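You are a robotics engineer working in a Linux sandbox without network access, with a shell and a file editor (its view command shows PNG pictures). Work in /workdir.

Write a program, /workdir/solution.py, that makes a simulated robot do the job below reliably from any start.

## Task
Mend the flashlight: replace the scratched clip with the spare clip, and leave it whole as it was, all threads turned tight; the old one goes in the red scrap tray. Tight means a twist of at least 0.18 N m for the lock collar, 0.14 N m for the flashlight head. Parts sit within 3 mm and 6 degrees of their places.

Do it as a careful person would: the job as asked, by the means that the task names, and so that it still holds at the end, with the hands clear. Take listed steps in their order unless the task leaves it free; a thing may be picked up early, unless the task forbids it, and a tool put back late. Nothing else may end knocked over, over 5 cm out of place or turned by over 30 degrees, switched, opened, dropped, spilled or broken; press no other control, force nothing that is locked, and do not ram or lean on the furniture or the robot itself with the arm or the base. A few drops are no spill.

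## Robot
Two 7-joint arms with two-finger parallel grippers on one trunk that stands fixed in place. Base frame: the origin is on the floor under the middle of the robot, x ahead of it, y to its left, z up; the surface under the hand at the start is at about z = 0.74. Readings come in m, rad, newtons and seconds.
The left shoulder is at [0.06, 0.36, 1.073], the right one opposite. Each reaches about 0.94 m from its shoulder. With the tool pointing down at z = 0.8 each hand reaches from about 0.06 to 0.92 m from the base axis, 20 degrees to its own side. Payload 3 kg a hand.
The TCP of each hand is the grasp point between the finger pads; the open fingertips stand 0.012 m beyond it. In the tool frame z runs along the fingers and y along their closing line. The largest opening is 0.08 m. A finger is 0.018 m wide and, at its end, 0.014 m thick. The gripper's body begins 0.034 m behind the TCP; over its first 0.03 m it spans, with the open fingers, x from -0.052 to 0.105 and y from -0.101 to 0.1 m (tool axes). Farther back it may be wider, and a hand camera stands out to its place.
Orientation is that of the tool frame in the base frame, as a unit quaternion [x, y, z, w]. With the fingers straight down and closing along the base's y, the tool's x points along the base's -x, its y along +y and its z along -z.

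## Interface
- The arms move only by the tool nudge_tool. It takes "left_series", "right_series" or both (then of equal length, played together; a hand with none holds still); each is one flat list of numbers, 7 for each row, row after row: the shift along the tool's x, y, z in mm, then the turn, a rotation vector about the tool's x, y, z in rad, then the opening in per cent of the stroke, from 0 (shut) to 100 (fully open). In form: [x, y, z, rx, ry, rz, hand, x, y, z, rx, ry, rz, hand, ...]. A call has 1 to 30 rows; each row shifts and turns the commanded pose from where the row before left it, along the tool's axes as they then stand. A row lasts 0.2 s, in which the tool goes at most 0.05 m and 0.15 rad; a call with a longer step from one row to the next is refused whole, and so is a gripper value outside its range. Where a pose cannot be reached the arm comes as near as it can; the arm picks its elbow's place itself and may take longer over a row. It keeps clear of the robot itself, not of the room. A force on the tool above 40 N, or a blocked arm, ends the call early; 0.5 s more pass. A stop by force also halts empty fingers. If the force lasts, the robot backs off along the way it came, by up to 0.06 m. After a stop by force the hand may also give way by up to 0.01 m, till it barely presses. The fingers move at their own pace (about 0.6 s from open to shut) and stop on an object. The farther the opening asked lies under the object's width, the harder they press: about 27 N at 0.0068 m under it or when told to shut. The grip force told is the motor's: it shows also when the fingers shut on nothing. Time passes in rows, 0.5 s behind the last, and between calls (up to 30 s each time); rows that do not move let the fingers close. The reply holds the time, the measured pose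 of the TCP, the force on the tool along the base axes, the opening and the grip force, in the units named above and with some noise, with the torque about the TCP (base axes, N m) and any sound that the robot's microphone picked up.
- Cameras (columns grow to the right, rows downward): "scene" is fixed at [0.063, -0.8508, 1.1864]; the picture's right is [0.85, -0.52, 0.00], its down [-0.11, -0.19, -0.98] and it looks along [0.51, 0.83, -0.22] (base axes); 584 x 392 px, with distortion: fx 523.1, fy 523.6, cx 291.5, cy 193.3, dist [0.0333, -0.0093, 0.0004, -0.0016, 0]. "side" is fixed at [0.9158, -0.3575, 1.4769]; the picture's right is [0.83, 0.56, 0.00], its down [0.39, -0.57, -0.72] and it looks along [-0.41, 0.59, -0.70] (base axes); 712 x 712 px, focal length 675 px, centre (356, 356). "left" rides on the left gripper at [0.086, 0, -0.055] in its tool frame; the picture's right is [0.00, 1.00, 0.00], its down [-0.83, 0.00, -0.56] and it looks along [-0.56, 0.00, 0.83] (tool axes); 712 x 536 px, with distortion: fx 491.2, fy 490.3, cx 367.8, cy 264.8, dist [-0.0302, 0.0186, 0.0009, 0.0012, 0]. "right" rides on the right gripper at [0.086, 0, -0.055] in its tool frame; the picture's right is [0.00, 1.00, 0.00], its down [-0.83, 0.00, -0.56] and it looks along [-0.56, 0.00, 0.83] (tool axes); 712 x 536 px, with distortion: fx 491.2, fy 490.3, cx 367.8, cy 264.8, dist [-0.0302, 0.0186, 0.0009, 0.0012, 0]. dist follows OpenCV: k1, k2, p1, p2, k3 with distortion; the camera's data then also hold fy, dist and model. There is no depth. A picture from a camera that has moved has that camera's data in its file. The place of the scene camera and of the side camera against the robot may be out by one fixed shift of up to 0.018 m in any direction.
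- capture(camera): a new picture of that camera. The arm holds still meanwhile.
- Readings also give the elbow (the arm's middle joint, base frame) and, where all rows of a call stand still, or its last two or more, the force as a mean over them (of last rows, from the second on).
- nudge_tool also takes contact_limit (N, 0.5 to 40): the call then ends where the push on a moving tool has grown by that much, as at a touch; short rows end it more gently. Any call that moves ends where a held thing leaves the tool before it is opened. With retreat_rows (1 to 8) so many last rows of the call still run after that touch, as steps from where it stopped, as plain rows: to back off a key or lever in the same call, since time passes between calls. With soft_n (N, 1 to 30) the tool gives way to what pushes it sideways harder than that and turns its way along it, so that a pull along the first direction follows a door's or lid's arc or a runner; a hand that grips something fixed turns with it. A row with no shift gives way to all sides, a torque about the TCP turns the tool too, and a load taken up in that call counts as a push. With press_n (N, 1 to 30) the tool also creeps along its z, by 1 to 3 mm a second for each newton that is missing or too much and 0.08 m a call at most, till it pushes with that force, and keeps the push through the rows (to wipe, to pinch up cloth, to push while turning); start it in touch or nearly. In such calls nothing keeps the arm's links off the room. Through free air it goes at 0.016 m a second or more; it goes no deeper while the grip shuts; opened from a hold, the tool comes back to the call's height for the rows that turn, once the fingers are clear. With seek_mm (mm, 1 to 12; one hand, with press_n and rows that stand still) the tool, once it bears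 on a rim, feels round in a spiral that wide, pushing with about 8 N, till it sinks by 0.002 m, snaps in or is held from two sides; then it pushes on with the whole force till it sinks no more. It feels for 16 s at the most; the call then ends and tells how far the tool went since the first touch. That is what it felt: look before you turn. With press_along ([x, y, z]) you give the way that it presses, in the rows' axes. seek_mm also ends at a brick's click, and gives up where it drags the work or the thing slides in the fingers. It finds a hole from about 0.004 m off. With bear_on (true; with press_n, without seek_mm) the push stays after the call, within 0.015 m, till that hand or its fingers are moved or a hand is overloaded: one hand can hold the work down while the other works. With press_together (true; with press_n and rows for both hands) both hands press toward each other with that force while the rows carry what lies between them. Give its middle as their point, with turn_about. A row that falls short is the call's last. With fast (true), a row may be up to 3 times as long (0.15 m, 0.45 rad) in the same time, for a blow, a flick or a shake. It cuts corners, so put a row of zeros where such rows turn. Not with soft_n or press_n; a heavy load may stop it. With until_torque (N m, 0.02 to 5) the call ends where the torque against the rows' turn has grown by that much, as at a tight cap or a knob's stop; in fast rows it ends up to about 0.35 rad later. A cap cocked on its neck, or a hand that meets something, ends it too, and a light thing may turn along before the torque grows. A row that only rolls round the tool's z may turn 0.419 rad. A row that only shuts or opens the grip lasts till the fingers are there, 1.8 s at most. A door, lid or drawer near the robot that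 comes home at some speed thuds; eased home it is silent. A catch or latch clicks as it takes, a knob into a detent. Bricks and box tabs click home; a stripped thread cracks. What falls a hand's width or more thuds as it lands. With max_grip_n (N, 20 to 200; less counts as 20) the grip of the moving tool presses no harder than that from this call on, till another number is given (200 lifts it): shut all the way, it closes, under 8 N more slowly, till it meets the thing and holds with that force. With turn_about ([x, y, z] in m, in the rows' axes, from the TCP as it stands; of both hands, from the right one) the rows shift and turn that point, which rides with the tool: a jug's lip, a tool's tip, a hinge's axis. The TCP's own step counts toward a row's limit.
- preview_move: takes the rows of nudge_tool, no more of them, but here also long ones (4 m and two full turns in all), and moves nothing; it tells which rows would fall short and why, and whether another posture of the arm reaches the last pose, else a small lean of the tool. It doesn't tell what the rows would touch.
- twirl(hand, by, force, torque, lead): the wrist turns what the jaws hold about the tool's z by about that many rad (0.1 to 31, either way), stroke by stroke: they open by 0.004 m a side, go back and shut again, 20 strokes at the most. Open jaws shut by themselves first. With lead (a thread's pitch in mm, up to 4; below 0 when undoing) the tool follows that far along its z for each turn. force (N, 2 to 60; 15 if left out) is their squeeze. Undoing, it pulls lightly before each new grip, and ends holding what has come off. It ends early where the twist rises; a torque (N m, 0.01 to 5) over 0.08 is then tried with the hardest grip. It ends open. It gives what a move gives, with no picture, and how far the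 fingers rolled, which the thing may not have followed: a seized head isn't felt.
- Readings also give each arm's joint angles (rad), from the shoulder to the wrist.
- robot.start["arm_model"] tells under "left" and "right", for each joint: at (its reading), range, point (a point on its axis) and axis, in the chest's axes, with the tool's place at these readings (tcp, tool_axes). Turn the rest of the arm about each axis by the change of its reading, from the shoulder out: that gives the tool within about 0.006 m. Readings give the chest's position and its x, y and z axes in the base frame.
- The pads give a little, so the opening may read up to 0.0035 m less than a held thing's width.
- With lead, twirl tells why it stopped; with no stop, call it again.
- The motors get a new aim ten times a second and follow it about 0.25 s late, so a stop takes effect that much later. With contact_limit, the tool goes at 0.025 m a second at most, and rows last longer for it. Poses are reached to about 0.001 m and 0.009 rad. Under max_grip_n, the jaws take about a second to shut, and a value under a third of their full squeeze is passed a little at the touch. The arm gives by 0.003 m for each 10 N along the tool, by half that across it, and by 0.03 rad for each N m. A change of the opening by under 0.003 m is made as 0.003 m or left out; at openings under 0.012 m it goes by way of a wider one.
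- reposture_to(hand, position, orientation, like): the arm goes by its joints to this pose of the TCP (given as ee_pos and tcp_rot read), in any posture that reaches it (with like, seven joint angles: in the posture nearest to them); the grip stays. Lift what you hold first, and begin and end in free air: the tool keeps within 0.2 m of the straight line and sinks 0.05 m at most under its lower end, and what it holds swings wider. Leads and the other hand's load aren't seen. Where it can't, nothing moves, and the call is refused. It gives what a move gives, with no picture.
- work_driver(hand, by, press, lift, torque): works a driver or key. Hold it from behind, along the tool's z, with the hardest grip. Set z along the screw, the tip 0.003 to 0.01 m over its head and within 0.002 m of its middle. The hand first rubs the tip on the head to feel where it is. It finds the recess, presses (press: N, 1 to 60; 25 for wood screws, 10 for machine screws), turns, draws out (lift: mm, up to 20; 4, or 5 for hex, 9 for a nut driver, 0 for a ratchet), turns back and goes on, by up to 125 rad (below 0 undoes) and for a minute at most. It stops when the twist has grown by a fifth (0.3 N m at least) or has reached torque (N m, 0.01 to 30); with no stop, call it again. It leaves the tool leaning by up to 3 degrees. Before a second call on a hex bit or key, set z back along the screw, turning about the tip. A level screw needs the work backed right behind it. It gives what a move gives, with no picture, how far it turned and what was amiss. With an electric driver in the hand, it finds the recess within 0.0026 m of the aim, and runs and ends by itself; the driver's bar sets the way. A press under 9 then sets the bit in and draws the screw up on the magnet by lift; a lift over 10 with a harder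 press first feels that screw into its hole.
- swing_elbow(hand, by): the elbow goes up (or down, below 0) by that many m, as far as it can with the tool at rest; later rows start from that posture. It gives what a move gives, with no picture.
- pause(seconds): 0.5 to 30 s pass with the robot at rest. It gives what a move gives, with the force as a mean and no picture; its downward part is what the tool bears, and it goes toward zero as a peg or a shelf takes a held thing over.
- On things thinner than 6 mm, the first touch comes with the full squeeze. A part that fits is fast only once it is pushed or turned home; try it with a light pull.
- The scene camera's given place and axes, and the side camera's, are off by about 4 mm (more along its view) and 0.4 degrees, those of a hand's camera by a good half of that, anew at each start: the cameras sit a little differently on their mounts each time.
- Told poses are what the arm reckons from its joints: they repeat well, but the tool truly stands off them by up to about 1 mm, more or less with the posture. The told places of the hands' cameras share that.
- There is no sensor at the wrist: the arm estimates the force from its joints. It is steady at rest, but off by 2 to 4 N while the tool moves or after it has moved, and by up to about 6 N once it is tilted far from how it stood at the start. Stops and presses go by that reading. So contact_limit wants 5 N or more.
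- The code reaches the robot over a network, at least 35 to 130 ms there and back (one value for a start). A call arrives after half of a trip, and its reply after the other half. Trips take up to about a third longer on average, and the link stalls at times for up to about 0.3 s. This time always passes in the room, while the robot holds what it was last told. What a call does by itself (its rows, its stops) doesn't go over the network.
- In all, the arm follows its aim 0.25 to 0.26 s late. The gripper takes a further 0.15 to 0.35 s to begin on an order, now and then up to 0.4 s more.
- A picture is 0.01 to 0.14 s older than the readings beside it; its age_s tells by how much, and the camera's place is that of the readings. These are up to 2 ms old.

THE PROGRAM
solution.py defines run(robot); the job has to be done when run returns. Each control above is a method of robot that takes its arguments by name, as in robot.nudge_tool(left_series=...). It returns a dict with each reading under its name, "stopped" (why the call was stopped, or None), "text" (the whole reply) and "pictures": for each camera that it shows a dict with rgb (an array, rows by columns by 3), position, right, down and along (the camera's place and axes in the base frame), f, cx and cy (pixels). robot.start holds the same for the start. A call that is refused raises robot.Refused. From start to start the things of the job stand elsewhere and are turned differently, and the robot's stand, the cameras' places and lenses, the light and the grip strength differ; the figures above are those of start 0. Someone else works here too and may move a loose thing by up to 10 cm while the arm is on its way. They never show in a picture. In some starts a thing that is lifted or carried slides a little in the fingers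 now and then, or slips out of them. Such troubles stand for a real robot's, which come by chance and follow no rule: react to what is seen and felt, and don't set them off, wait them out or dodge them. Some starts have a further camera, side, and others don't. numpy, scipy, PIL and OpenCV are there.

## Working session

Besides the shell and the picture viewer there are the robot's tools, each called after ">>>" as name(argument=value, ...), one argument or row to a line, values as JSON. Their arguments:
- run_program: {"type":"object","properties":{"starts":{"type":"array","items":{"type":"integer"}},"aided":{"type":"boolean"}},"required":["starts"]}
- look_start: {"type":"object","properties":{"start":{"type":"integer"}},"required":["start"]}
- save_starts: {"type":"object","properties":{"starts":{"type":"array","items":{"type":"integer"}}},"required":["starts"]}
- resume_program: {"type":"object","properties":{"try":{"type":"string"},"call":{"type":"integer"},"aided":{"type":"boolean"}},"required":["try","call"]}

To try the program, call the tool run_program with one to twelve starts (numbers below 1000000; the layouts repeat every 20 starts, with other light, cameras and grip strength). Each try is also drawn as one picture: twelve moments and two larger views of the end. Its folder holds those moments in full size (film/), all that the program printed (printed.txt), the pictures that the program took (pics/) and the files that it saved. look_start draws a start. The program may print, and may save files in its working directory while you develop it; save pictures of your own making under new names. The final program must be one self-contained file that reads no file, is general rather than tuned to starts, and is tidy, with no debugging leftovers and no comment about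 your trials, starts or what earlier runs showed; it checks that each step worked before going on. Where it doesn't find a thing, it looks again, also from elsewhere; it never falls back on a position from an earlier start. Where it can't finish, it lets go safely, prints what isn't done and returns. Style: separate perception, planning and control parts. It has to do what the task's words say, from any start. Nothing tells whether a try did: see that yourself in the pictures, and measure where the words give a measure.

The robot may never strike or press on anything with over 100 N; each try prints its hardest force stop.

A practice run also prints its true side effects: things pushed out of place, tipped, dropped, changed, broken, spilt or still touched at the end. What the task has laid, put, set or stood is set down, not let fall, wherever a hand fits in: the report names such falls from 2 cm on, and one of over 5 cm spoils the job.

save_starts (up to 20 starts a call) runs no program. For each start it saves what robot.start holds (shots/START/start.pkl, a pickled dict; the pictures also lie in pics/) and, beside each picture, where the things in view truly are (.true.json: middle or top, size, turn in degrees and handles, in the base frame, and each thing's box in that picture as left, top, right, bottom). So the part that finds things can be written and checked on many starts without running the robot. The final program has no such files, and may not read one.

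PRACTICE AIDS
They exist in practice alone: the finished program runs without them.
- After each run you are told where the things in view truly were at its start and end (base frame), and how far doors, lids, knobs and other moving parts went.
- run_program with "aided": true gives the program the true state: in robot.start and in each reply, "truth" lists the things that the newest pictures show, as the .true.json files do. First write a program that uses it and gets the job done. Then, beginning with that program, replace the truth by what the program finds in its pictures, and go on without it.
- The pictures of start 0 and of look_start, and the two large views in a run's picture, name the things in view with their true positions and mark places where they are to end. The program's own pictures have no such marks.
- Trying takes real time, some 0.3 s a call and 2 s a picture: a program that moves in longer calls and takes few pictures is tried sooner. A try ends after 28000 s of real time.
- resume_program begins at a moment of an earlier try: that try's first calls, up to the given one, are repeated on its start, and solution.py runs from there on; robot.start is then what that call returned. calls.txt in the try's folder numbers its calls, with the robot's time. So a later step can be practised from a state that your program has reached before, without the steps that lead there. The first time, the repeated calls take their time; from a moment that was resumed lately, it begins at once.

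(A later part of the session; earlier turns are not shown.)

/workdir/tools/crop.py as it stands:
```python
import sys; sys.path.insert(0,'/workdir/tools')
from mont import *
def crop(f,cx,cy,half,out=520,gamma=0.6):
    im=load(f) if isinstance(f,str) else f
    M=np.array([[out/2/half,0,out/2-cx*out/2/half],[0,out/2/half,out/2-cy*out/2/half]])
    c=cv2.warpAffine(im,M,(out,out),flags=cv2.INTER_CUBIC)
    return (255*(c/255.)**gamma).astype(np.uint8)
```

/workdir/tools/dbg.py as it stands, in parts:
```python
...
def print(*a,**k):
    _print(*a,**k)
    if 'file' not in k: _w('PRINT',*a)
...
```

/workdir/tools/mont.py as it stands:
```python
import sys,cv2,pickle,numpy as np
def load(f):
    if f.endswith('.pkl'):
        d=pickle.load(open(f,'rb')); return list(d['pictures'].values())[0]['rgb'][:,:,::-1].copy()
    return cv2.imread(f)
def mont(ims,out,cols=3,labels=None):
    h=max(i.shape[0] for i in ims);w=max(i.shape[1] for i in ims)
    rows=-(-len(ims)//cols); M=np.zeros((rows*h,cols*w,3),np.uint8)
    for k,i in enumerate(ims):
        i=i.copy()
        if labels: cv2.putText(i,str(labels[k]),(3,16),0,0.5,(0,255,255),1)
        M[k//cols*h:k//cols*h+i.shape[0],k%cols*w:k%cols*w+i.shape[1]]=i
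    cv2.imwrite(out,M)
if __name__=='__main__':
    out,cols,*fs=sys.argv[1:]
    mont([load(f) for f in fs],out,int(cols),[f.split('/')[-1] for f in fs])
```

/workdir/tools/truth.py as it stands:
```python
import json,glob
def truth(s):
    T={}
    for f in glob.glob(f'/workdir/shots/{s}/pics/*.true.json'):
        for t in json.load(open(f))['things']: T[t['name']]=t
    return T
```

View /workdir/runs/045_start169/film.png

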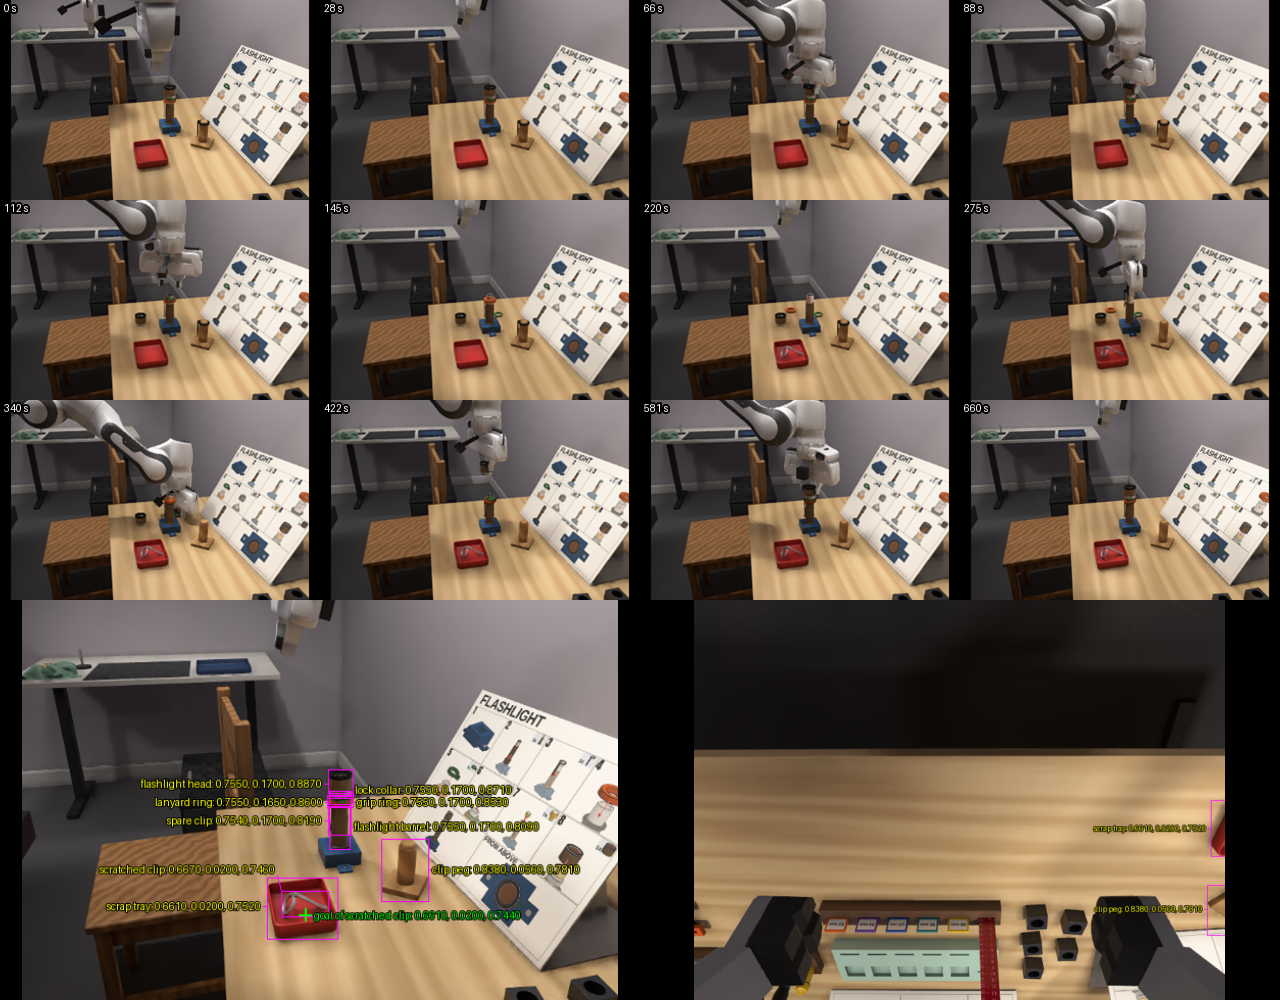

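```bash
cd /workdir; cat tools/dbg.py; cat tools/lib.py; ls runs | sed 's/_start.*//' | uniq -c | tail -30; ls runs/036*/ | head -30
```

```text
# ---- development logging ----
import pickle as _pickle, traceback as _tb, sys as _sys
_log=open('log.txt','w'); _n=[0]; _T={}; _job=[None]; _calls=[0]
def _w(*a): print(*a,file=_log,flush=True)
def _p(m): return '[%s] y%.1f t%.1f'%(' '.join('%.1f'%v for v in m[:3,3]*1000),np.degrees(part_yaw(m)),np.degrees(tilt(m)))
def _t(m): return '[%s] y%.1f l%.1f'%(' '.join('%.1f'%v for v in m[:3,3]*1000),np.degrees(wrap(tool_yaw(m))),np.degrees(np.arccos(np.clip(-m[2,2],-1,1))))
def _who(): return '<'.join(f.name for f in _tb.extract_stack()[::-1] if f.name[0] not in '_<' and f.name not in('nudge_tool','go','play','follow','run','move','main','look'))[:50]
class _Robot:
    def __init__(s,r): s._r=r; s.start=r.start; s.Refused=r.Refused
    def nudge_tool(s,**k):
        r=s._r.nudge_tool(**k); _calls[0]+=1; side='left' if 'left_series' in k else 'right'
        m=pose(r[side+'_ee_pos'],Rotation.from_quat(r[side+'_tcp_rot']).as_matrix())
        extra=[l for l in r['text'].split('\n') if not l.startswith(('left','right','clock','chest','truth','stopped'))]
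        _w('#%d t%.0f'%(_calls[0],r['clock']),side[0],_who(),_t(m),'gap%.1f'%(r[side+'_finger_gap']*1000),'G%.0f'%r[side+'_finger_force'],'Fz',r[side+'_ft_force'][2],'Tz',r[side+'_ft_torque'][2],'STOP '+r['stopped'].split(': ',1)[-1][:60] if r['stopped'] else '',extra or '')
        return r
    def capture(s,**k):
        r=s._r.capture(**k); _calls[0]+=1; _T.clear(); _T.update({t['name']:t for t in r.get('truth',[])}); s._pic=r['pictures'][k['camera']]; return r
def _wrap(cls,name,show):
    f=getattr(cls,name) if not isinstance(cls,dict) else cls[name]
    def _g(*a,**k):
        r=f(*a,**k); _w('     ',name,show(r,*a)); return r
    setattr(cls,name,_g) if not isinstance(cls,dict) else cls.__setitem__(name,_g)
def _seen(view,arm):
    _n[0]+=1; j=_job[0]
    st={k:v for k,v in vars(j.scene).items() if isinstance(v,np.ndarray)}
    pic=dict(arm.robot._pic); pic['rgb']=cv2.imencode('.png',pic['rgb'])[1]
    _pickle.dump(dict(pic=pic,camera=view.camera,tool=view.tool,gap=view.gap,scene=st,parts=[(p.place,p.where,p.home_yaw) for p in j.scene.parts],grasp=j.grasp,truth=dict(_T)),open('v%03d.pkl'%_n[0],'wb'))
    return 'v%03d #%d %s '%(_n[0],_calls[0],_who())+'; '.join('%s %s y%s t%s'%(n,t['centre'],t['yaw'],t.get('tilt')) for n,t in _T.items() if j.held and 'centre' in t and (n==j.held.name or j.held.name=='top' and 'head' in n))
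_wrap(Arm,'look',_seen)
_wrap(globals(),'fit_grasp',lambda r,v,p,g:'%s sup %.2f change mm %s deg %s -> %s'%(_job[0].held.name,r[1],((inverse(r[0])-inverse(g))[:3,3]*1000).round(1),np.degrees(rotation_vector(inverse(r[0])@g)).round(1),_p(v.tool@inverse(r[0]))))
_wrap(Scene,'measure_axis',lambda r,s,v:(r,(s.axis*1000).round(1)))
_wrap(Scene,'measure_seated',lambda r,s,v,p:(p.name,r and _p(p.where)))
_wrap(Scene,'measure_whole',lambda r,s,v:(r,[_p(p.where) for p in s.stack() if p is not s.grip]))
_wrap(Scene,'suspects',lambda r,s,v,p:(p.name,[(x*1000).round() for x in r],_T.get('flashlight head' if p is s.top else p.name)))
_wrap(globals(),'locate',lambda r,v,p,n:(p.name,_p(r[0]),round(r[1],2)))
_wrap(globals(),'lies_in_tray',lambda r,*a:r)
_wrap(Job,'choose_place',lambda r,s,g,o:(g,_p(r),'tool',_t(r@s.grasp)))
_wrap(Scene,'find_part',lambda r,s,v,p:(p.name,r and _p(p.where)))
_wrap(Scene,'find_tray',lambda r,s,v:r and _p(s.tray))
_wrap(globals(),'calibrate',lambda r,*a:((r[0][:3,3]*1000).round(1),(rotation_vector(r[0])*1000).round(1),round(r[3],2)))
_wrap(globals(),'plan_pick',lambda r,a,s,p,g:r and (p.name,r[0].side,_t(r[1]),'world',_t(p.where@r[1])))
_wrap(Job,'comes_off',lambda r,s,p:(p.name,r))
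_wrap(Scene,'measure_leg',lambda r,s,v:(r,_p(s.spare.where)))
_wrap(Job,'try_twist',lambda r,*a:round(r,2))
_print=print
def print(*a,**k):
    _print(*a,**k)
    if 'file' not in k: _w('PRINT',*a)
_init=Job.__init__
def _i(s,r): _job[0]=s; _init(s,r)
Job.__init__=_i
_run=run
def run(robot): _run(_Robot(robot))
_wrap(globals(),'plan_nip',lambda r,a,s,p:r and (p.name,r[0].side,_p(p.where),'world',_t(p.where@r[1]),'open %.0f'%(r[2]*1000)))
import glob,pickle,sys
sys.path.insert(0,'/workdir/tools')
exec(''.join(open(f).read() for f in sorted(glob.glob('/workdir/'+__import__('os').environ.get('SRC','src')+'/[1-9]*.py'))))
from mont import mont
from truth import truth
def draw(img,view,shape,where,hidden=(),col=(0,255,255),zoom=1):
    pts,px,n=outline(view,shape,where,hidden)
    for p in px: cv2.circle(img,tuple((((p+0.5)*zoom-0.5)*16).astype(int)),12,col,-1,shift=4)
def bgr(view): return np.ascontiguousarray(view.raw[:,:,::-1]) if hasattr(view,'raw') else np.clip(view.rgb[:,:,::-1],0,255).astype(np.uint8)
from crop import crop
MOUNT=pose((0.086,0,-0.055),Rotation.from_matrix(np.column_stack([(0,1,0),(-0.8269,0,-0.5623),(-0.5623,0,0.8269)])).as_matrix())
I4=np.eye(4)
def V(f,side='left',fix=I4):
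    d=pickle.load(open(f if f.endswith('pkl') else f'/workdir/runs/{f}.pkl','rb')); p=d['pictures'][side]
    tool=pose(d[side+'_ee_pos'],told_camera(p)[:3,:3]@MOUNT[:3,:3].T)
    v=View(p,tool@MOUNT@fix,tool,d[side+'_finger_gap']); v.raw=p['rgb']; v.d=d; return v
def overlay(v,items,half=120,centre=None,out=520):
    c=v.project(items[0][1][None,:3,3])[0] if centre is None else np.array(centre,float)
    im=crop(bgr(v),c[0],c[1],half,out); k=out/2/half
    for it in items:
        pts,px,n=outline(v,it[0],it[1],it[2] if len(it)>2 else ())
        for p in px: cv2.circle(im,tuple((((p-c)*k+out/2)*16).astype(int)),16,(0,255,255),-1,shift=4)
    return im
def D(s,run='012'): return pickle.load(open(f'/workdir/runs/{run}_start{s}/data.pkl','rb'))
def W(d,fix=I4):
    side=d['side']; p=d['pictures'][side]
    tool=pose(d[side+'_ee_pos'],told_camera(p)[:3,:3]@MOUNT[:3,:3].T)
    v=View(p,tool@MOUNT@fix,tool,d[side+'_finger_gap']); v.raw=p['rgb']; v.d=d; return v
def L(run,n):
    """view and scene from a logged picture"""
    d=pickle.load(open(glob.glob(f'/workdir/runs/{run}/v{n:03d}.pkl')[0],'rb')); p=dict(d['pic']); p['rgb']=cv2.imdecode(p['rgb'],1)
    v=View(p,d['camera'],d['tool'],d['gap']); v.raw=p['rgb']; v.d=d; sc=Scene()
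    for k,x in d['scene'].items(): setattr(sc,k,x)
    for part,(pl,w,h) in zip(sc.parts,d['parts']): part.place,part.where,part.home_yaw=pl,w,h
    return v,sc
def views_before(name,pat):
    out=[]; n=None
    for l in open(glob.glob(f'/workdir/runs/{name}')[0]+'/log.txt'):
        if ' look v' in l: n=int(l.split()[1][1:])
        if pat in l: out.append(n)
    return out
def sheet(ims,cols,f='/workdir/view/a.png'):
    ims=list(ims)
    while len(ims)%cols: ims.append(ims[0]*0)
    cv2.imwrite(f,np.vstack([np.hstack(ims[i:i+cols]) for i in range(0,len(ims),cols)]))
      2 016
      1 017
      1 018
      2 019
      6 020
     12 021
      8 022
     12 023
      4 024
      6 025
     12 026
     12 027
     12 028
     12 029
     12 030
     12 031
      1 032
      1 033
      1 034
      1 035
      4 036
     12 037
     12 038
      1 039
     12 040
      2 041
      8 042
      8 043
      8 044
     12 045
runs/036_start112/:
calls.txt
film
film.png
log.txt
pics
printed.txt
solution.py
v001.pkl
v002.pkl
v003.pkl
v004.pkl
v005.pkl
v006.pkl
v007.pkl
v008.pkl
v009.pkl
v010.pkl
v011.pkl
v012.pkl
v013.pkl
v014.pkl
v015.pkl
v016.pkl
v017.pkl
v018.pkl
v019.pkl
v020.pkl
v021.pkl
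v022.pkl
```

```bash
cd /workdir; cat src/50_plan.py
```

```text
# ======================================================================================
# Planning
# ======================================================================================

WRIST_RANGE = (-3.55, 1.95)
FINGERTIP = 0.0123
FINGER_ROOM = 0.007
HOVER = 0.045
CARD_LEAN = np.radians(28)
MOST_LEAN = np.radians(67)
SLIGHT_LEAN = np.radians(31)
NIP_DEPTHS = (0.014, 0.008)
NIP_ROOM = 0.005
FLATS = range(15, 360, 30)  # the grip ring has twelve; taken by its corners, it turns in the fingers


def beyond_corner(a, b):
    """Signed distance from a square corner, given the signed distances from its two sides."""
    return np.sqrt(np.maximum(a, 0) ** 2 + np.maximum(b, 0) ** 2) + np.minimum(np.maximum(a, b), 0)


class Block:
    """A box with round upright corners, standing on its origin, that the hand keeps clear of."""

    def __init__(self, where, half_x, half_y, height, corner=0.0):
        self.into = inverse(where @ pose(height / 2 * UP))
        self.half = np.array([half_x - corner, half_y - corner, height / 2])
        self.corner = corner

    def distance(self, points):
        x, y, z = (np.abs(apply(self.into, points)) - self.half).T
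        return beyond_corner(beyond_corner(x, y) - self.corner, z).min()


def post(xy, radius, top):
    return Block(upright(xy, BENCH), radius, radius, top - BENCH, radius)


def post_round(points):
    middle = (points.min(0) + points.max(0)) / 2
    return post(middle, np.linalg.norm((points - middle)[:, :2], axis=1).max(), points[:, 2].max())


def obstacles(scene, without=()):
    """Blocks round all known things; without names parts, or places whose post is left out."""
    blocks = [Block(scene.fixture, 0.032, 0.032, 0.026), Block(scene.fixture, 0.012, 0.054, 0.008)]
    if "flashlight" not in without:
        girth = 0.02 if scene.stack() else 0.016
        blocks += [post(scene.axis, girth, BENCH + 0.105), post(scene.axis, 0.013, NECK_TOP)]
        blocks += [post(scene.axis, 0.022, part.seat + part.height) for part in scene.stack()]
    if scene.peg is not None:
        blocks.append(Block(scene.peg, 0.03, 0.03, 0.01))
        if "peg" not in without:
            blocks.append(post(scene.peg[:, 3], 0.02 if scene.spare.place == "peg" else 0.015, PEG_SEAT + 0.007))
    if scene.tray is not None:
        for side in (-1, 1):
            blocks += [Block(scene.tray @ pose((0.055 * side, 0, 0)), 0.004, 0.045, 0.025),
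                       Block(scene.tray @ pose((0, 0.045 * side, 0)), 0.055, 0.004, 0.025)]
        if scene.old.place == "flashlight" and "tray" not in without:  # room for the clip that is to come
            blocks.append(Block(scene.tray, 0.055, 0.045, 0.06))
    if scene.card is not None:
        leaning = scene.card @ pose(rotation=rotation_about((0, CARD_LEAN, 0))) @ pose((0.05, 0, 0))
        blocks.append(Block(leaning, 0.05, 0.45, 0.31))
    return blocks + [post_round(apply(part.where, part.body.points)) for part in scene.parts
                     if part.place in ("bench", "tray", "astray") and part not in without]


def surroundings(scene):
    """All that a travelling hand keeps clear of, the bench included."""
    return obstacles(scene) + [Block(upright(scene.axis, BENCH - 0.1), 1.0, 1.0, 0.1)]


HAND_BODY = np.vstack([
    box(np.linspace(-31, 31, 5), np.linspace(-101, 101, 15), [-34, -56, -78, -100]),
    box([-42], np.linspace(-60, 60, 9), [-34, -56, -78, -100]),
    box(np.linspace(-52, 105, 12), np.linspace(-30, 30, 5), [-34, -56, -78]),
    box([-60, 50], np.linspace(-45, 45, 7), np.linspace(-95, -260, 10)),
])


def hand_points(gap, load=None, grasp=None):
    """Points on the outside of the hand, and of what it holds, in the tool frame."""
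    half = gap / 2 / MM
    points = [HAND_BODY]
    for z, outside in ((FINGERTIP / MM, 14), (5, 16), (-2, 17), (-9, 18), (-17, 21), (-25, 25)):
        points.append(box([-9, -3, 3, 9], np.outer((-1, 1), (half, half + 7, half + outside)).ravel(), [z]))
    if load is not None:
        points.append(apply(inverse(grasp), load.body.points[::7]))
    return np.vstack(points)


def clearance(tool, points, blocks):
    placed = apply(tool, points)
    return min(block.distance(placed) for block in blocks)


def wrist_roll(arm, tool):
    """About what the arm's last joint reads at this pose of the tool."""
    middle = np.mean(WRIST_RANGE)
    return middle + wrap(arm.handedness * (tool_yaw(tool) - heading(tool[:3, 3] - arm.shoulder)) - middle)


def yaw_for_roll(arm, xy, roll):
    return heading(np.subtract(xy[:2], arm.shoulder[:2])) + arm.handedness * roll


def stretch(arm, tool):
    """Distance from the shoulder to the middle of the wrist."""
    flange = tool[:3, 3] - 0.207 * tool[:3, 2] - arm.shoulder
    axial = flange @ tool[:3, 2]
    return np.hypot(axial, np.linalg.norm(flange - axial * tool[:3, 2]) - 0.088)


def viewpoint(arm, tool, point, blocks):
    """A pose to look at a point from, swung toward the shoulder and raised as far as is needed."""
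    axis = np.r_[direction(heading(point - arm.shoulder) - np.pi / 2), 0]
    for _ in range(60):
        if stretch(arm, tool) > 0.69:
            tool = swung(tool, point, 0.02 * axis)
        elif clearance(tool, hand_points(arm.gap), blocks) < 0.016:
            tool = raised(tool, 0.005)
        else:
            return tool
    raise Trouble("the hand finds no place to look from")


def clears_bench(tool, points):
    """Whether the hand keeps off the bench; its fingertips may just touch."""
    return (lean_of(tool) < MOST_LEAN and apply(tool, HAND_BODY)[:, 2].min() > BENCH + 0.004
            and apply(tool, points)[:, 2].min() > BENCH - 0.002)


def effort(arm, tool, points, blocks, reserve=True):
    """0 for a pose that is easy and roomy, more near any limit, infinite beyond one.

    A plan that may yet change keeps a reserve from the limits.
    """
    if any(distance(tool[:2, 3], missed[:2, 3]) < 0.03 and turn_between(tool, missed) < 0.15
           for missed in arm.missed):
        return np.inf
    reach = max(stretch(arm, tool), stretch(arm, raised(tool, 0.08)))
    slant = ramp(lean_of(tool), 0.45, MOST_LEAN)
    roll = wrist_roll(arm, tool)
    spare_roll = min(roll - WRIST_RANGE[0], WRIST_RANGE[1] - roll) - 0.25 * slant
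    if reach > 0.715 - 0.004 * reserve or spare_roll < 0.09 + 0.03 * reserve:
        return np.inf
    room = clearance(tool, points, blocks) if clears_bench(tool, points) else 0.0
    if room < 0.001 + 0.002 * reserve:
        return np.inf
    return (4 * ramp(reach, 0.685, 0.711) ** 2 + 2 * ramp(spare_roll, 0.5, 0.1)
            + 5 * ramp(room, 0.02, 0) ** 2 + 2 * slant)


def path_between(arm, start, end, step, turn):
    """Poses along a straight line; the tool rolls the way round that the wrist allows."""
    normal = np.cross(start[:3, 2], end[:3, 2])
    lean = normal / np.sinc(np.arctan2(np.linalg.norm(normal), start[:3, 2] @ end[:3, 2]) / np.pi)
    roll = arm.handedness * (wrist_roll(arm, start) - wrist_roll(arm, end))
    roll += wrap(heading(end[:3, 0] @ rotation_about(lean) @ start[:3, :3]) - roll)
    shift = end[:3, 3] - start[:3, 3]
    rows = max(np.linalg.norm(shift) / step, np.hypot(roll, np.linalg.norm(lean)) / turn)
    return [moved(start, share * np.r_[shift, lean]) @ upright((0, 0), 0, share * roll)
            for share in spaced(0, rows + 1e-9, 1) / (rows + 1e-9)]


def route(arm, end, points, blocks):
    """Waypoints that take the hand to a pose over whatever stands in the way."""
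    start = arm.tool
    for height in np.arange(min(start[2, 3], end[2, 3]), 1.15, 0.01):
        first, last = (raised(tool, max(height - tool[2, 3], 0)) for tool in (start, end))
        path = [first] + path_between(arm, first, last, 0.015, 0.15)
        if all(clearance(tool, points, blocks) > 0.014 for tool in path):
            return [first, last, end]
    raise Trouble("there is no free way for the hand")


def holding_angles(part):
    """Headings and leans of the hand, in a part's frame, that can hold it; each with how little it is liked."""
    yaws = np.radians(FLATS if part.is_round else part.yaws)
    if tilt(part.where) > 0.2:
        if tilt(part.where) < np.pi - 0.2:
            yaws = heading(part.where[2, :3]) + np.array([0, np.pi])
        return [(yaw, lean, 0.0) for yaw in yaws for lean in np.radians(range(-180, 180, 5))]
    leans = [(lean, 0.05 * abs(lean - part.leans[0])) for lean in part.leans]
    if part.place in ("bench", "astray"):
        leans += [(lean, 4.0) for lean in (20, -20, -35)]
    return [(yaw, np.radians(lean), dislike + (0 if part.is_round else 0.15 * rank))
            for rank, yaw in enumerate(yaws) for lean, dislike in leans]


def tips_at(point, yaw, lean):
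    """Pose of the tool whose fingertips reach down to a point."""
    height = FINGERTIP * np.cos(lean) + 0.009 * abs(np.sin(lean))
    return tool_pose(point + np.r_[-0.004 * np.sin(lean) * direction(yaw), height], yaw, lean)


def grasps(part):
    """Poses of the tool in a part's frame that can hold it, with dislikes."""
    for yaw, lean, dislike in holding_angles(part):
        grasp = tips_at(part.tips * UP, yaw, lean)
        clears_palm = apply(inverse(grasp), part.body.points)[:, 2].min() > -0.03
        between_pads = apply(inverse(grasp), [0 * UP, part.height * UP])[:, 2].min() < FINGERTIP - 0.001
        if clears_palm and between_pads:
            yield grasp, dislike


def set_downs(part, grasp, level):
    """Poses over the origin in which a held part can be let go on a level surface, with dislikes.

    The hand leans to bring the part as near as it can to a way it may lie.
    """
    points = hand_points(part.width + 2 * FINGER_ROOM)
    options = []
    for lying in part.lyings:
        up = lying[2] @ grasp[:3, :3]
        for lean in spaced(0, np.arctan2(-up[0], -up[2]), 0.09):
            where = resting(part.body, (tool_pose((0, 0, 0), 0, lean) @ inverse(grasp))[:3, :3], level)
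            if clears_bench(where @ grasp, points):
                options.append((where, 16 * np.arccos(min(where[2, :3] @ lying[2], 1)) ** 2))
    return sorted(options, key=lambda option: option[1])[:6]


def best_place(arm, scene, part, grasp, goal, options, least=np.inf):
    """Of (pose, dislike) options for a held part, the pose that suits the arm best, and its cost."""
    points = hand_points(part.width + 2 * FINGER_ROOM, part, grasp)
    blocks = obstacles(scene, (part, goal))
    best = None
    for where, dislike in sorted(options, key=lambda option: option[1]):
        if dislike < least:
            cost = dislike + effort(arm, where @ grasp, points, blocks, reserve=part.place != "hand")
            if cost < least:
                best, least = where, cost
    return best, np.inf if best is None else least


def tray_places(scene, part, grasp):
    spots = box((-20, -10, 0, 10, 20), (-8, 0, 8), (0,))
    return [(shifted(rest, apply(scene.tray, spot) - BENCH * UP), dislike + 2500 * spot @ spot)
            for lying, dislike in set_downs(part, grasp, TRAY_FLOOR) for rest in turned(lying, 24) for spot in spots]


def flashlight_places(scene, part, grasp):
    """The spare clip may go on in any heading at first: there it can be taken from above and turned."""
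    seat = part.seated(scene.axis)
    spins = [seat @ spin for spin in turned(np.eye(4), 24)]
    proper = moved(seat, (0, 0, 0, 0, 0, THREAD_DRAG))
    if part is scene.spare:
        return [(proper, 0.0)] + [(spin, 12.0) for spin in spins]
    if lean_of(grasp) > SLIGHT_LEAN:
        return []
    return [(spin, 0.0) for spin in spins] if part is scene.top else [(proper, 0.0)]


def awkwardness(part, rest):
    """A level part should point as it does at home; a lying one should face the robot."""
    if tilt(rest) < 0.1:
        return 0.3 * abs(wrap(part_yaw(rest) - part.home_yaw))
    return 2 * abs(wrap(heading(-rest[:2, 2])))


def bench_places(scene, part, grasp, taken=()):
    """Free places on the bench, away from everything that the hand still has to get at."""
    others = [other.where[:2, 3] for other in scene.parts if other.place == "bench" and other is not part]
    stations = [thing[:2, 3] for thing in (scene.tray, scene.peg) if thing is not None]
    lyings = set_downs(part, grasp, BENCH) or set_downs(part, grasp, BENCH + 0.01)
    rests = [(rest, dislike + awkwardness(part, rest)) for lying, dislike in lyings for rest in turned(lying, 18)]
    options = []
    for radius in (0.11, 0.135, 0.16, 0.19, 0.22):
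        for angle in np.radians(range(0, 360, 15)):
            xy = scene.axis + radius * direction(angle)
            nearest = min((distance(xy, other) for other in [*others, *taken]), default=1.0)
            if nearest > 0.065 and is_bare(scene.overview, xy, 0.035):
                crowding = 6 * radius + 1.5 * ramp(radius, 0.16, 0.22) + ramp(nearest, 0.1, 0.065)
                crowding += sum(2 * ramp(distance(xy, station), 0.2, 0.1) for station in stations)
                options += [(shifted(rest, (*xy, 0)), dislike + crowding) for rest, dislike in rests]
    return options


PLACES = {"tray": tray_places, "flashlight": flashlight_places, "bench": bench_places}


def plan_pick(arms, scene, part, goal):
    """The arm and the grasp that suit both where a part lies and where it is to go, or None.

    If no grasp takes it straight to its goal, it goes by way of the bench.
    """
    points = hand_points(part.width + 2 * FINGER_ROOM)
    blocks = obstacles(scene, (part, part.place))
    options = []
    for grasp, dislike in grasps(part):
        tool = part.where @ grasp
        for rank, arm in enumerate(arms):
            swing = abs(wrist_roll(arm, tool) - wrist_roll(arm, arm.tool))
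            options.append((1.5 * rank + dislike + 0.1 * swing + effort(arm, tool, points, blocks), arm, grasp))
    options.sort(key=lambda option: option[0])
    best, least = None, np.inf
    for stop in (goal, "bench"):
        for cost, arm, grasp in options:
            if cost >= least:
                break
            if stop == "bench":
                cost += min((dislike for _, dislike in set_downs(part, grasp, BENCH)), default=np.inf)
            else:
                cost += best_place(arm, scene, part, grasp, stop, PLACES[stop](scene, part, grasp), least - cost)[1]
            if cost < least:
                best, least = (arm, grasp, None), cost
        if best is not None:
            break
    return best


def nips(part):
    """Ways to pinch a lying part anywhere: poses of the tool, with the widths pinched and dislikes.

    A pinch should be deep, and at a place where the part's sides don't slant against the pads.
    """
    body = apply(part.where, part.body.points)
    for spot in np.unique(body[:, :2].round(2), axis=0):
        summit = body[np.linalg.norm(body[:, :2] - spot, axis=1) < 0.008, 2].max()
        levels = {max(summit - depth, BENCH + 0.0005) for depth in NIP_DEPTHS}
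        for level, yaw, lean in product(levels, np.arange(24) * np.pi / 12, (0, 0.3, -0.3, -0.6)):
            tool = tips_at(np.r_[spot, level], yaw, lean)
            x, y, z = apply(inverse(tool), body).T
            depth = FINGERTIP - z
            drift = -np.tan(lean) * depth / 2  # the fingers come straight down, however they lean
            passed = y[(depth > -0.002) & (np.abs(x - drift) < 0.011 + 0.15 * depth + np.abs(drift))]
            pinched = y[(depth > 0.003) & (np.abs(x) < 0.003)]
            if len(pinched) and np.ptp(passed) < min(np.ptp(pinched) + 0.018, 0.066) and z.min() > -0.03:
                dislike = 330 * (np.ptp(passed) - np.ptp(pinched)) + 2 * ramp(summit - level, 0.014, 0.006)
                yield tool @ pose((0, (passed.min() + passed.max()) / 2, 0)), np.ptp(passed), dislike


def plan_nip(arms, scene, part):
    """The arm, grasp and opening with which to fetch a part out of a tight spot, or None."""
    blocks = obstacles(scene, (part,))
    best, least = None, np.inf
    for tool, width, dislike in sorted(nips(part), key=lambda nip: nip[2]):
        if dislike >= least:
            break
        opening = width + 2 * NIP_ROOM
        points = hand_points(opening)
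        for rank, arm in enumerate(arms):
            cost = dislike + 1.5 * rank + effort(arm, tool, points, blocks, reserve=False)
            if cost < least:
                best, least = (arm, inverse(part.where) @ tool, opening), cost
    return best
```

```bash
cd /workdir/tools; cat > t84.py <<'P'
import glob,pickle,re,sys
for run in sorted(glob.glob('/workdir/runs/02[689]_*')+glob.glob('/workdir/runs/04[234]_*')+glob.glob('/workdir/runs/036_*')):
    fs=sorted(glob.glob(run+'/v*.pkl'))
    if not fs or 'mended' not in open(run+'/printed.txt').read(): continue
    seq=[];g=[]
    for f in fs:
        d=pickle.load(open(f,'rb')); t=d['truth']
        if 'flashlight head' in t and 'yaw' in t['flashlight head']:
            h=t['flashlight head']; item=(d['parts'][0][0][:2],round(h['yaw']),round(h['centre'][2]*1000))
            if not seq or seq[-1][0]!=item[0] or abs(seq[-1][1]-item[1])>4: seq.append(item)
        if 'grip ring' in t and 'yaw' in t['grip ring']:
            h=t['grip ring']; item=(d['parts'][2][0][:2],round(h['yaw']))
            if not g or g[-1][0]!=item[0] or abs(g[-1][1]-item[1])>1: g.append(item)
    print(run[-12:],' '.join('%s:%d@%d'%s for s in seq[-5:]),' | ',' '.join('%s:%d'%s for s in g))
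P
python3 t84.py
```

```text
/026_start33 ha:-48@825 be:-49@765 ha:71@962 fl:72@890 fl:32@887  |  fl:-90 ha:-104 be:-105 ha:-89 fl:-89 fl:-91
/026_start34 ha:-50@825 be:-51@765 ha:70@962 fl:70@890 fl:34@887  |  fl:-90 ha:-106 be:-106 ha:-90 fl:-89 fl:-91
/026_start35 lo:-49@765 be:-49@765 ha:-52@962 fl:-52@890 fl:-90@887  |  fl:-90 ha:-105 be:-105 ha:-89 fl:-88 fl:-90
/026_start37 ha:-76@824 be:-77@765 ha:-77@962 fl:-77@890 fl:-112@887  |  fl:-90 fl:-88 ha:8 be:8 ha:-87 fl:-87 fl:-89
/026_start41 lo:-48@765 be:-48@765 ha:-48@961 fl:-48@890 fl:-89@887  |  fl:-90 ha:-104 be:-109 ha:-93 fl:-93
/026_start42 lo:-57@765 be:-57@765 ha:-57@962 fl:-57@890 fl:-82@887  |  fl:-90 ha:-85 be:-85 ha:-89 fl:-90
/026_start43 lo:-49@765 be:-49@765 ha:-48@962 fl:-48@890 fl:-100@887  |  fl:-90 ha:-105 be:-106 ha:-89 fl:-89 fl:-91
/026_start44 ha:127@825 be:127@765 ha:107@962 fl:106@890 fl:68@887  |  fl:-90 ha:-74 be:-74 ha:-88 fl:-88 fl:-91
/026_start45 ha:-48@825 be:-49@765 ha:72@961 fl:72@890 fl:37@887  |  fl:-90 ha:-105 be:-106 ha:-90 fl:-90
/028_start58 ha:-49@825 be:-49@765 ha:70@961 fl:70@890 fl:35@887  |  fl:-90 ha:-85 be:-85 ha:-88 fl:-88
/028_start60 ha:-35@825 be:-35@765 ha:65@961 fl:65@890 fl:31@887  |  fl:-90 ha:-86 be:-86 ha:-89 fl:-90
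/028_start61 ha:-51@826 be:-51@765 ha:69@962 fl:69@890 fl:21@887  |  fl:-90 ha:-106 be:-106 ha:-90 fl:-90 fl:-87
/028_start62 ha:-58@826 be:-58@765 ha:62@962 fl:61@890 fl:19@887  |  fl:-90 ha:-85 be:-85 ha:-88 fl:-89 fl:-91
/028_start63 ha:-52@826 be:-53@765 ha:68@961 fl:67@890 fl:16@887  |  fl:-90 fl:-88 ha:-84 be:-83 ha:-86 fl:-86 fl:-89
/028_start64 ha:-73@824 be:-73@765 ha:-133@963 fl:-133@890 fl:-174@887  |  fl:-90 ha:-115 be:-115 ha:-88 ha:-86 fl:-86 fl:-88
/028_start65 ha:-47@825 be:-48@765 ha:73@961 fl:72@890 fl:39@887  |  fl:-90 ha:-104 be:-106 ha:-89 fl:-90
/028_start66 ha:-28@825 be:-29@765 ha:162@962 fl:163@890 fl:106@887  |  fl:-90 ha:-45 be:-45 ha:-88 fl:-88 fl:-91
/028_start67 ha:-68@825 be:-69@765 ha:71@962 fl:71@890 fl:49@887  |  fl:-90 ha:-105 be:-106 ha:-89 fl:-90 fl:-92
/028_start68 ha:-46@826 be:-47@765 ha:73@961 fl:73@890 fl:39@887  |  fl:-90 fl:-88 ha:-108 be:-108 ha:-90 fl:-90 fl:-92
/028_start69 ha:-79@825 be:-79@765 ha:60@962 fl:60@890 fl:14@887  |  fl:-90 ha:-104 be:-105 ha:-88 fl:-89 fl:-91
/029_start59 ha:72@826 be:72@765 ha:72@961 fl:72@890 fl:35@887  |  fl:-90 ha:-86 be:-86 ha:-89 fl:-88
/029_start70 ha:52@825 be:52@765 ha:72@962 fl:72@890 fl:30@887  |  fl:-90 ha:-85 be:-85 ha:-88 fl:-88
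/029_start71 ha:71@825 be:70@765 ha:71@961 fl:71@890 fl:48@887  |  fl:-90 ha:-65 be:-65 ha:-88 fl:-88 fl:-91
/029_start72 ha:52@825 be:52@765 ha:72@962 fl:72@890 fl:34@887  |  fl:-90 fl:-88 ha:-86 be:-86 ha:-88 fl:-89 fl:-91
/029_start73 ha:73@825 be:73@765 ha:73@962 fl:73@890 fl:44@887  |  fl:-90 ha:-64 be:-64 ha:-88 fl:-88 fl:-90
/029_start74 ha:69@824 be:69@765 ha:68@962 fl:68@890 fl:15@887  |  fl:-90 ha:-85 be:-87 ha:-89 fl:-90
/029_start75 ha:68@825 be:67@765 ha:67@962 fl:67@890 fl:25@887  |  fl:-90 fl:-88 ha:-85 be:-86 ha:-88 fl:-89 fl:-92
/029_start76 ha:49@825 be:49@765 ha:69@961 fl:69@890 fl:36@887  |  fl:-90 ha:-84 be:-86 ha:-90 fl:-91 fl:-83 fl:-85
/029_start77 ha:-72@826 be:-72@765 ha:-72@961 fl:-71@890 fl:-110@887  |  fl:-90 ha:-112 be:-112 ha:-87 fl:-86
/029_start78 ha:51@824 be:51@765 ha:71@963 fl:71@890 fl:37@887  |  fl:-90 fl:-88 ha:-85 be:-84 ha:-88 fl:-91 fl:-93
/029_start79 ha:72@826 be:72@765 ha:72@962 fl:72@890 fl:39@887  |  fl:-90 ha:-84 be:-84 ha:-88 fl:-87 fl:-89
/029_start84 ha:-12@825 be:-12@765 ha:18@962 fl:17@890 fl:-22@887  |  fl:-90 ha:-73 be:-73 ha:-86 fl:-86 fl:-88
036_start112 ha:118@825 be:118@765 ha:137@962 fl:137@890 fl:100@887  |  fl:-90 fl:-88 lo:-95 fl:-95 ha:-91 be:-90 ha:-93 fl:-93 fl:-95
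036_start113 ha:138@825 be:138@765 ha:138@961 fl:138@890 fl:102@887  |  fl:-90 lo:-89 fl:-89 ha:-66 be:-66 ha:-89 fl:-89 fl:-91
036_start117 ha:-7@825 be:-7@765 ha:-7@962 fl:-7@890 fl:-40@887  |  fl:-90 fl:-88 lo:-90 fl:-90 ha:-114 be:-114 ha:-88 fl:-87 fl:-89
036_start122 ha:106@825 be:106@765 ha:126@961 fl:126@890 fl:81@887  |  fl:-90 ha:-84 be:-84 ha:-88 fl:-89 fl:-91
042_start155 ha:72@825 be:71@765 ha:71@961 fl:71@890 fl:33@887  |  fl:-90 fl:-83 fl:-108 ha:-103 be:-103 ha:-106 fl:-106 fl:-108
/042_start58 ha:51@825 be:52@765 ha:72@961 fl:72@890 fl:38@887  |  fl:-90 ha:-85 be:-86 ha:-88 fl:-89 fl:-91
/042_start62 ha:41@825 be:41@765 ha:61@962 fl:61@890 fl:8@887  |  fl:-90 ha:-85 be:-87 ha:-90 fl:-90
/042_start63 ha:49@825 be:49@765 ha:69@962 fl:69@890 fl:24@887  |  fl:-90 ha:-85 be:-85 ha:-93 fl:-93
/042_start73 ha:73@825 be:73@765 ha:73@961 fl:73@890 fl:48@887  |  fl:-90 fl:-88 ha:-64 be:-64 ha:-87 fl:-87 fl:-90
/043_start62 ha:44@825 be:43@765 ha:63@961 fl:63@890 fl:16@887  |  fl:-90 fl:-86 ha:-82 be:-82 lo:-83 be:-83 ha:-80 fl:-79
/043_start63 ha:50@824 be:50@765 ha:70@962 fl:69@890 fl:36@887  |  fl:-90 ha:-84 be:-84 ha:-88 fl:-88 fl:-91
/043_start65 ha:73@826 be:73@765 ha:-107@962 fl:-107@890 fl:-156@887  |  fl:-90 ha:-84 be:-85 ha:-89 fl:-89 fl:-91
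/043_start70 ha:52@825 be:52@765 ha:72@962 fl:73@890 fl:40@887  |  fl:-90 ha:-86 be:-86 ha:-89 fl:-89 fl:-91
/043_start77 ha:-74@824 be:-74@765 ha:-74@961 fl:-74@890 fl:-107@887  |  fl:-90 ha:-113 be:-112 ha:-86 fl:-86 fl:-88
/044_start64 ha:-12@825 be:-12@765 ha:-42@961 fl:-43@890 fl:-77@887  |  fl:-90 lo:-74 be:-74 ha:-70 fl:-71 fl:-73
/044_start77 ha:-71@824 be:-72@765 ha:-73@961 fl:-72@890 fl:-106@887  |  fl:-90 ha:-113 be:-112 ha:-87 fl:-87
```

```bash
cd /workdir; md5sum solution.py /tmp/solution_v8.py
```

```text
c293c40443f77fbe336b1567b717f6f6  solution.py
c293c40443f77fbe336b1567b717f6f6  /tmp/solution_v8.py
```

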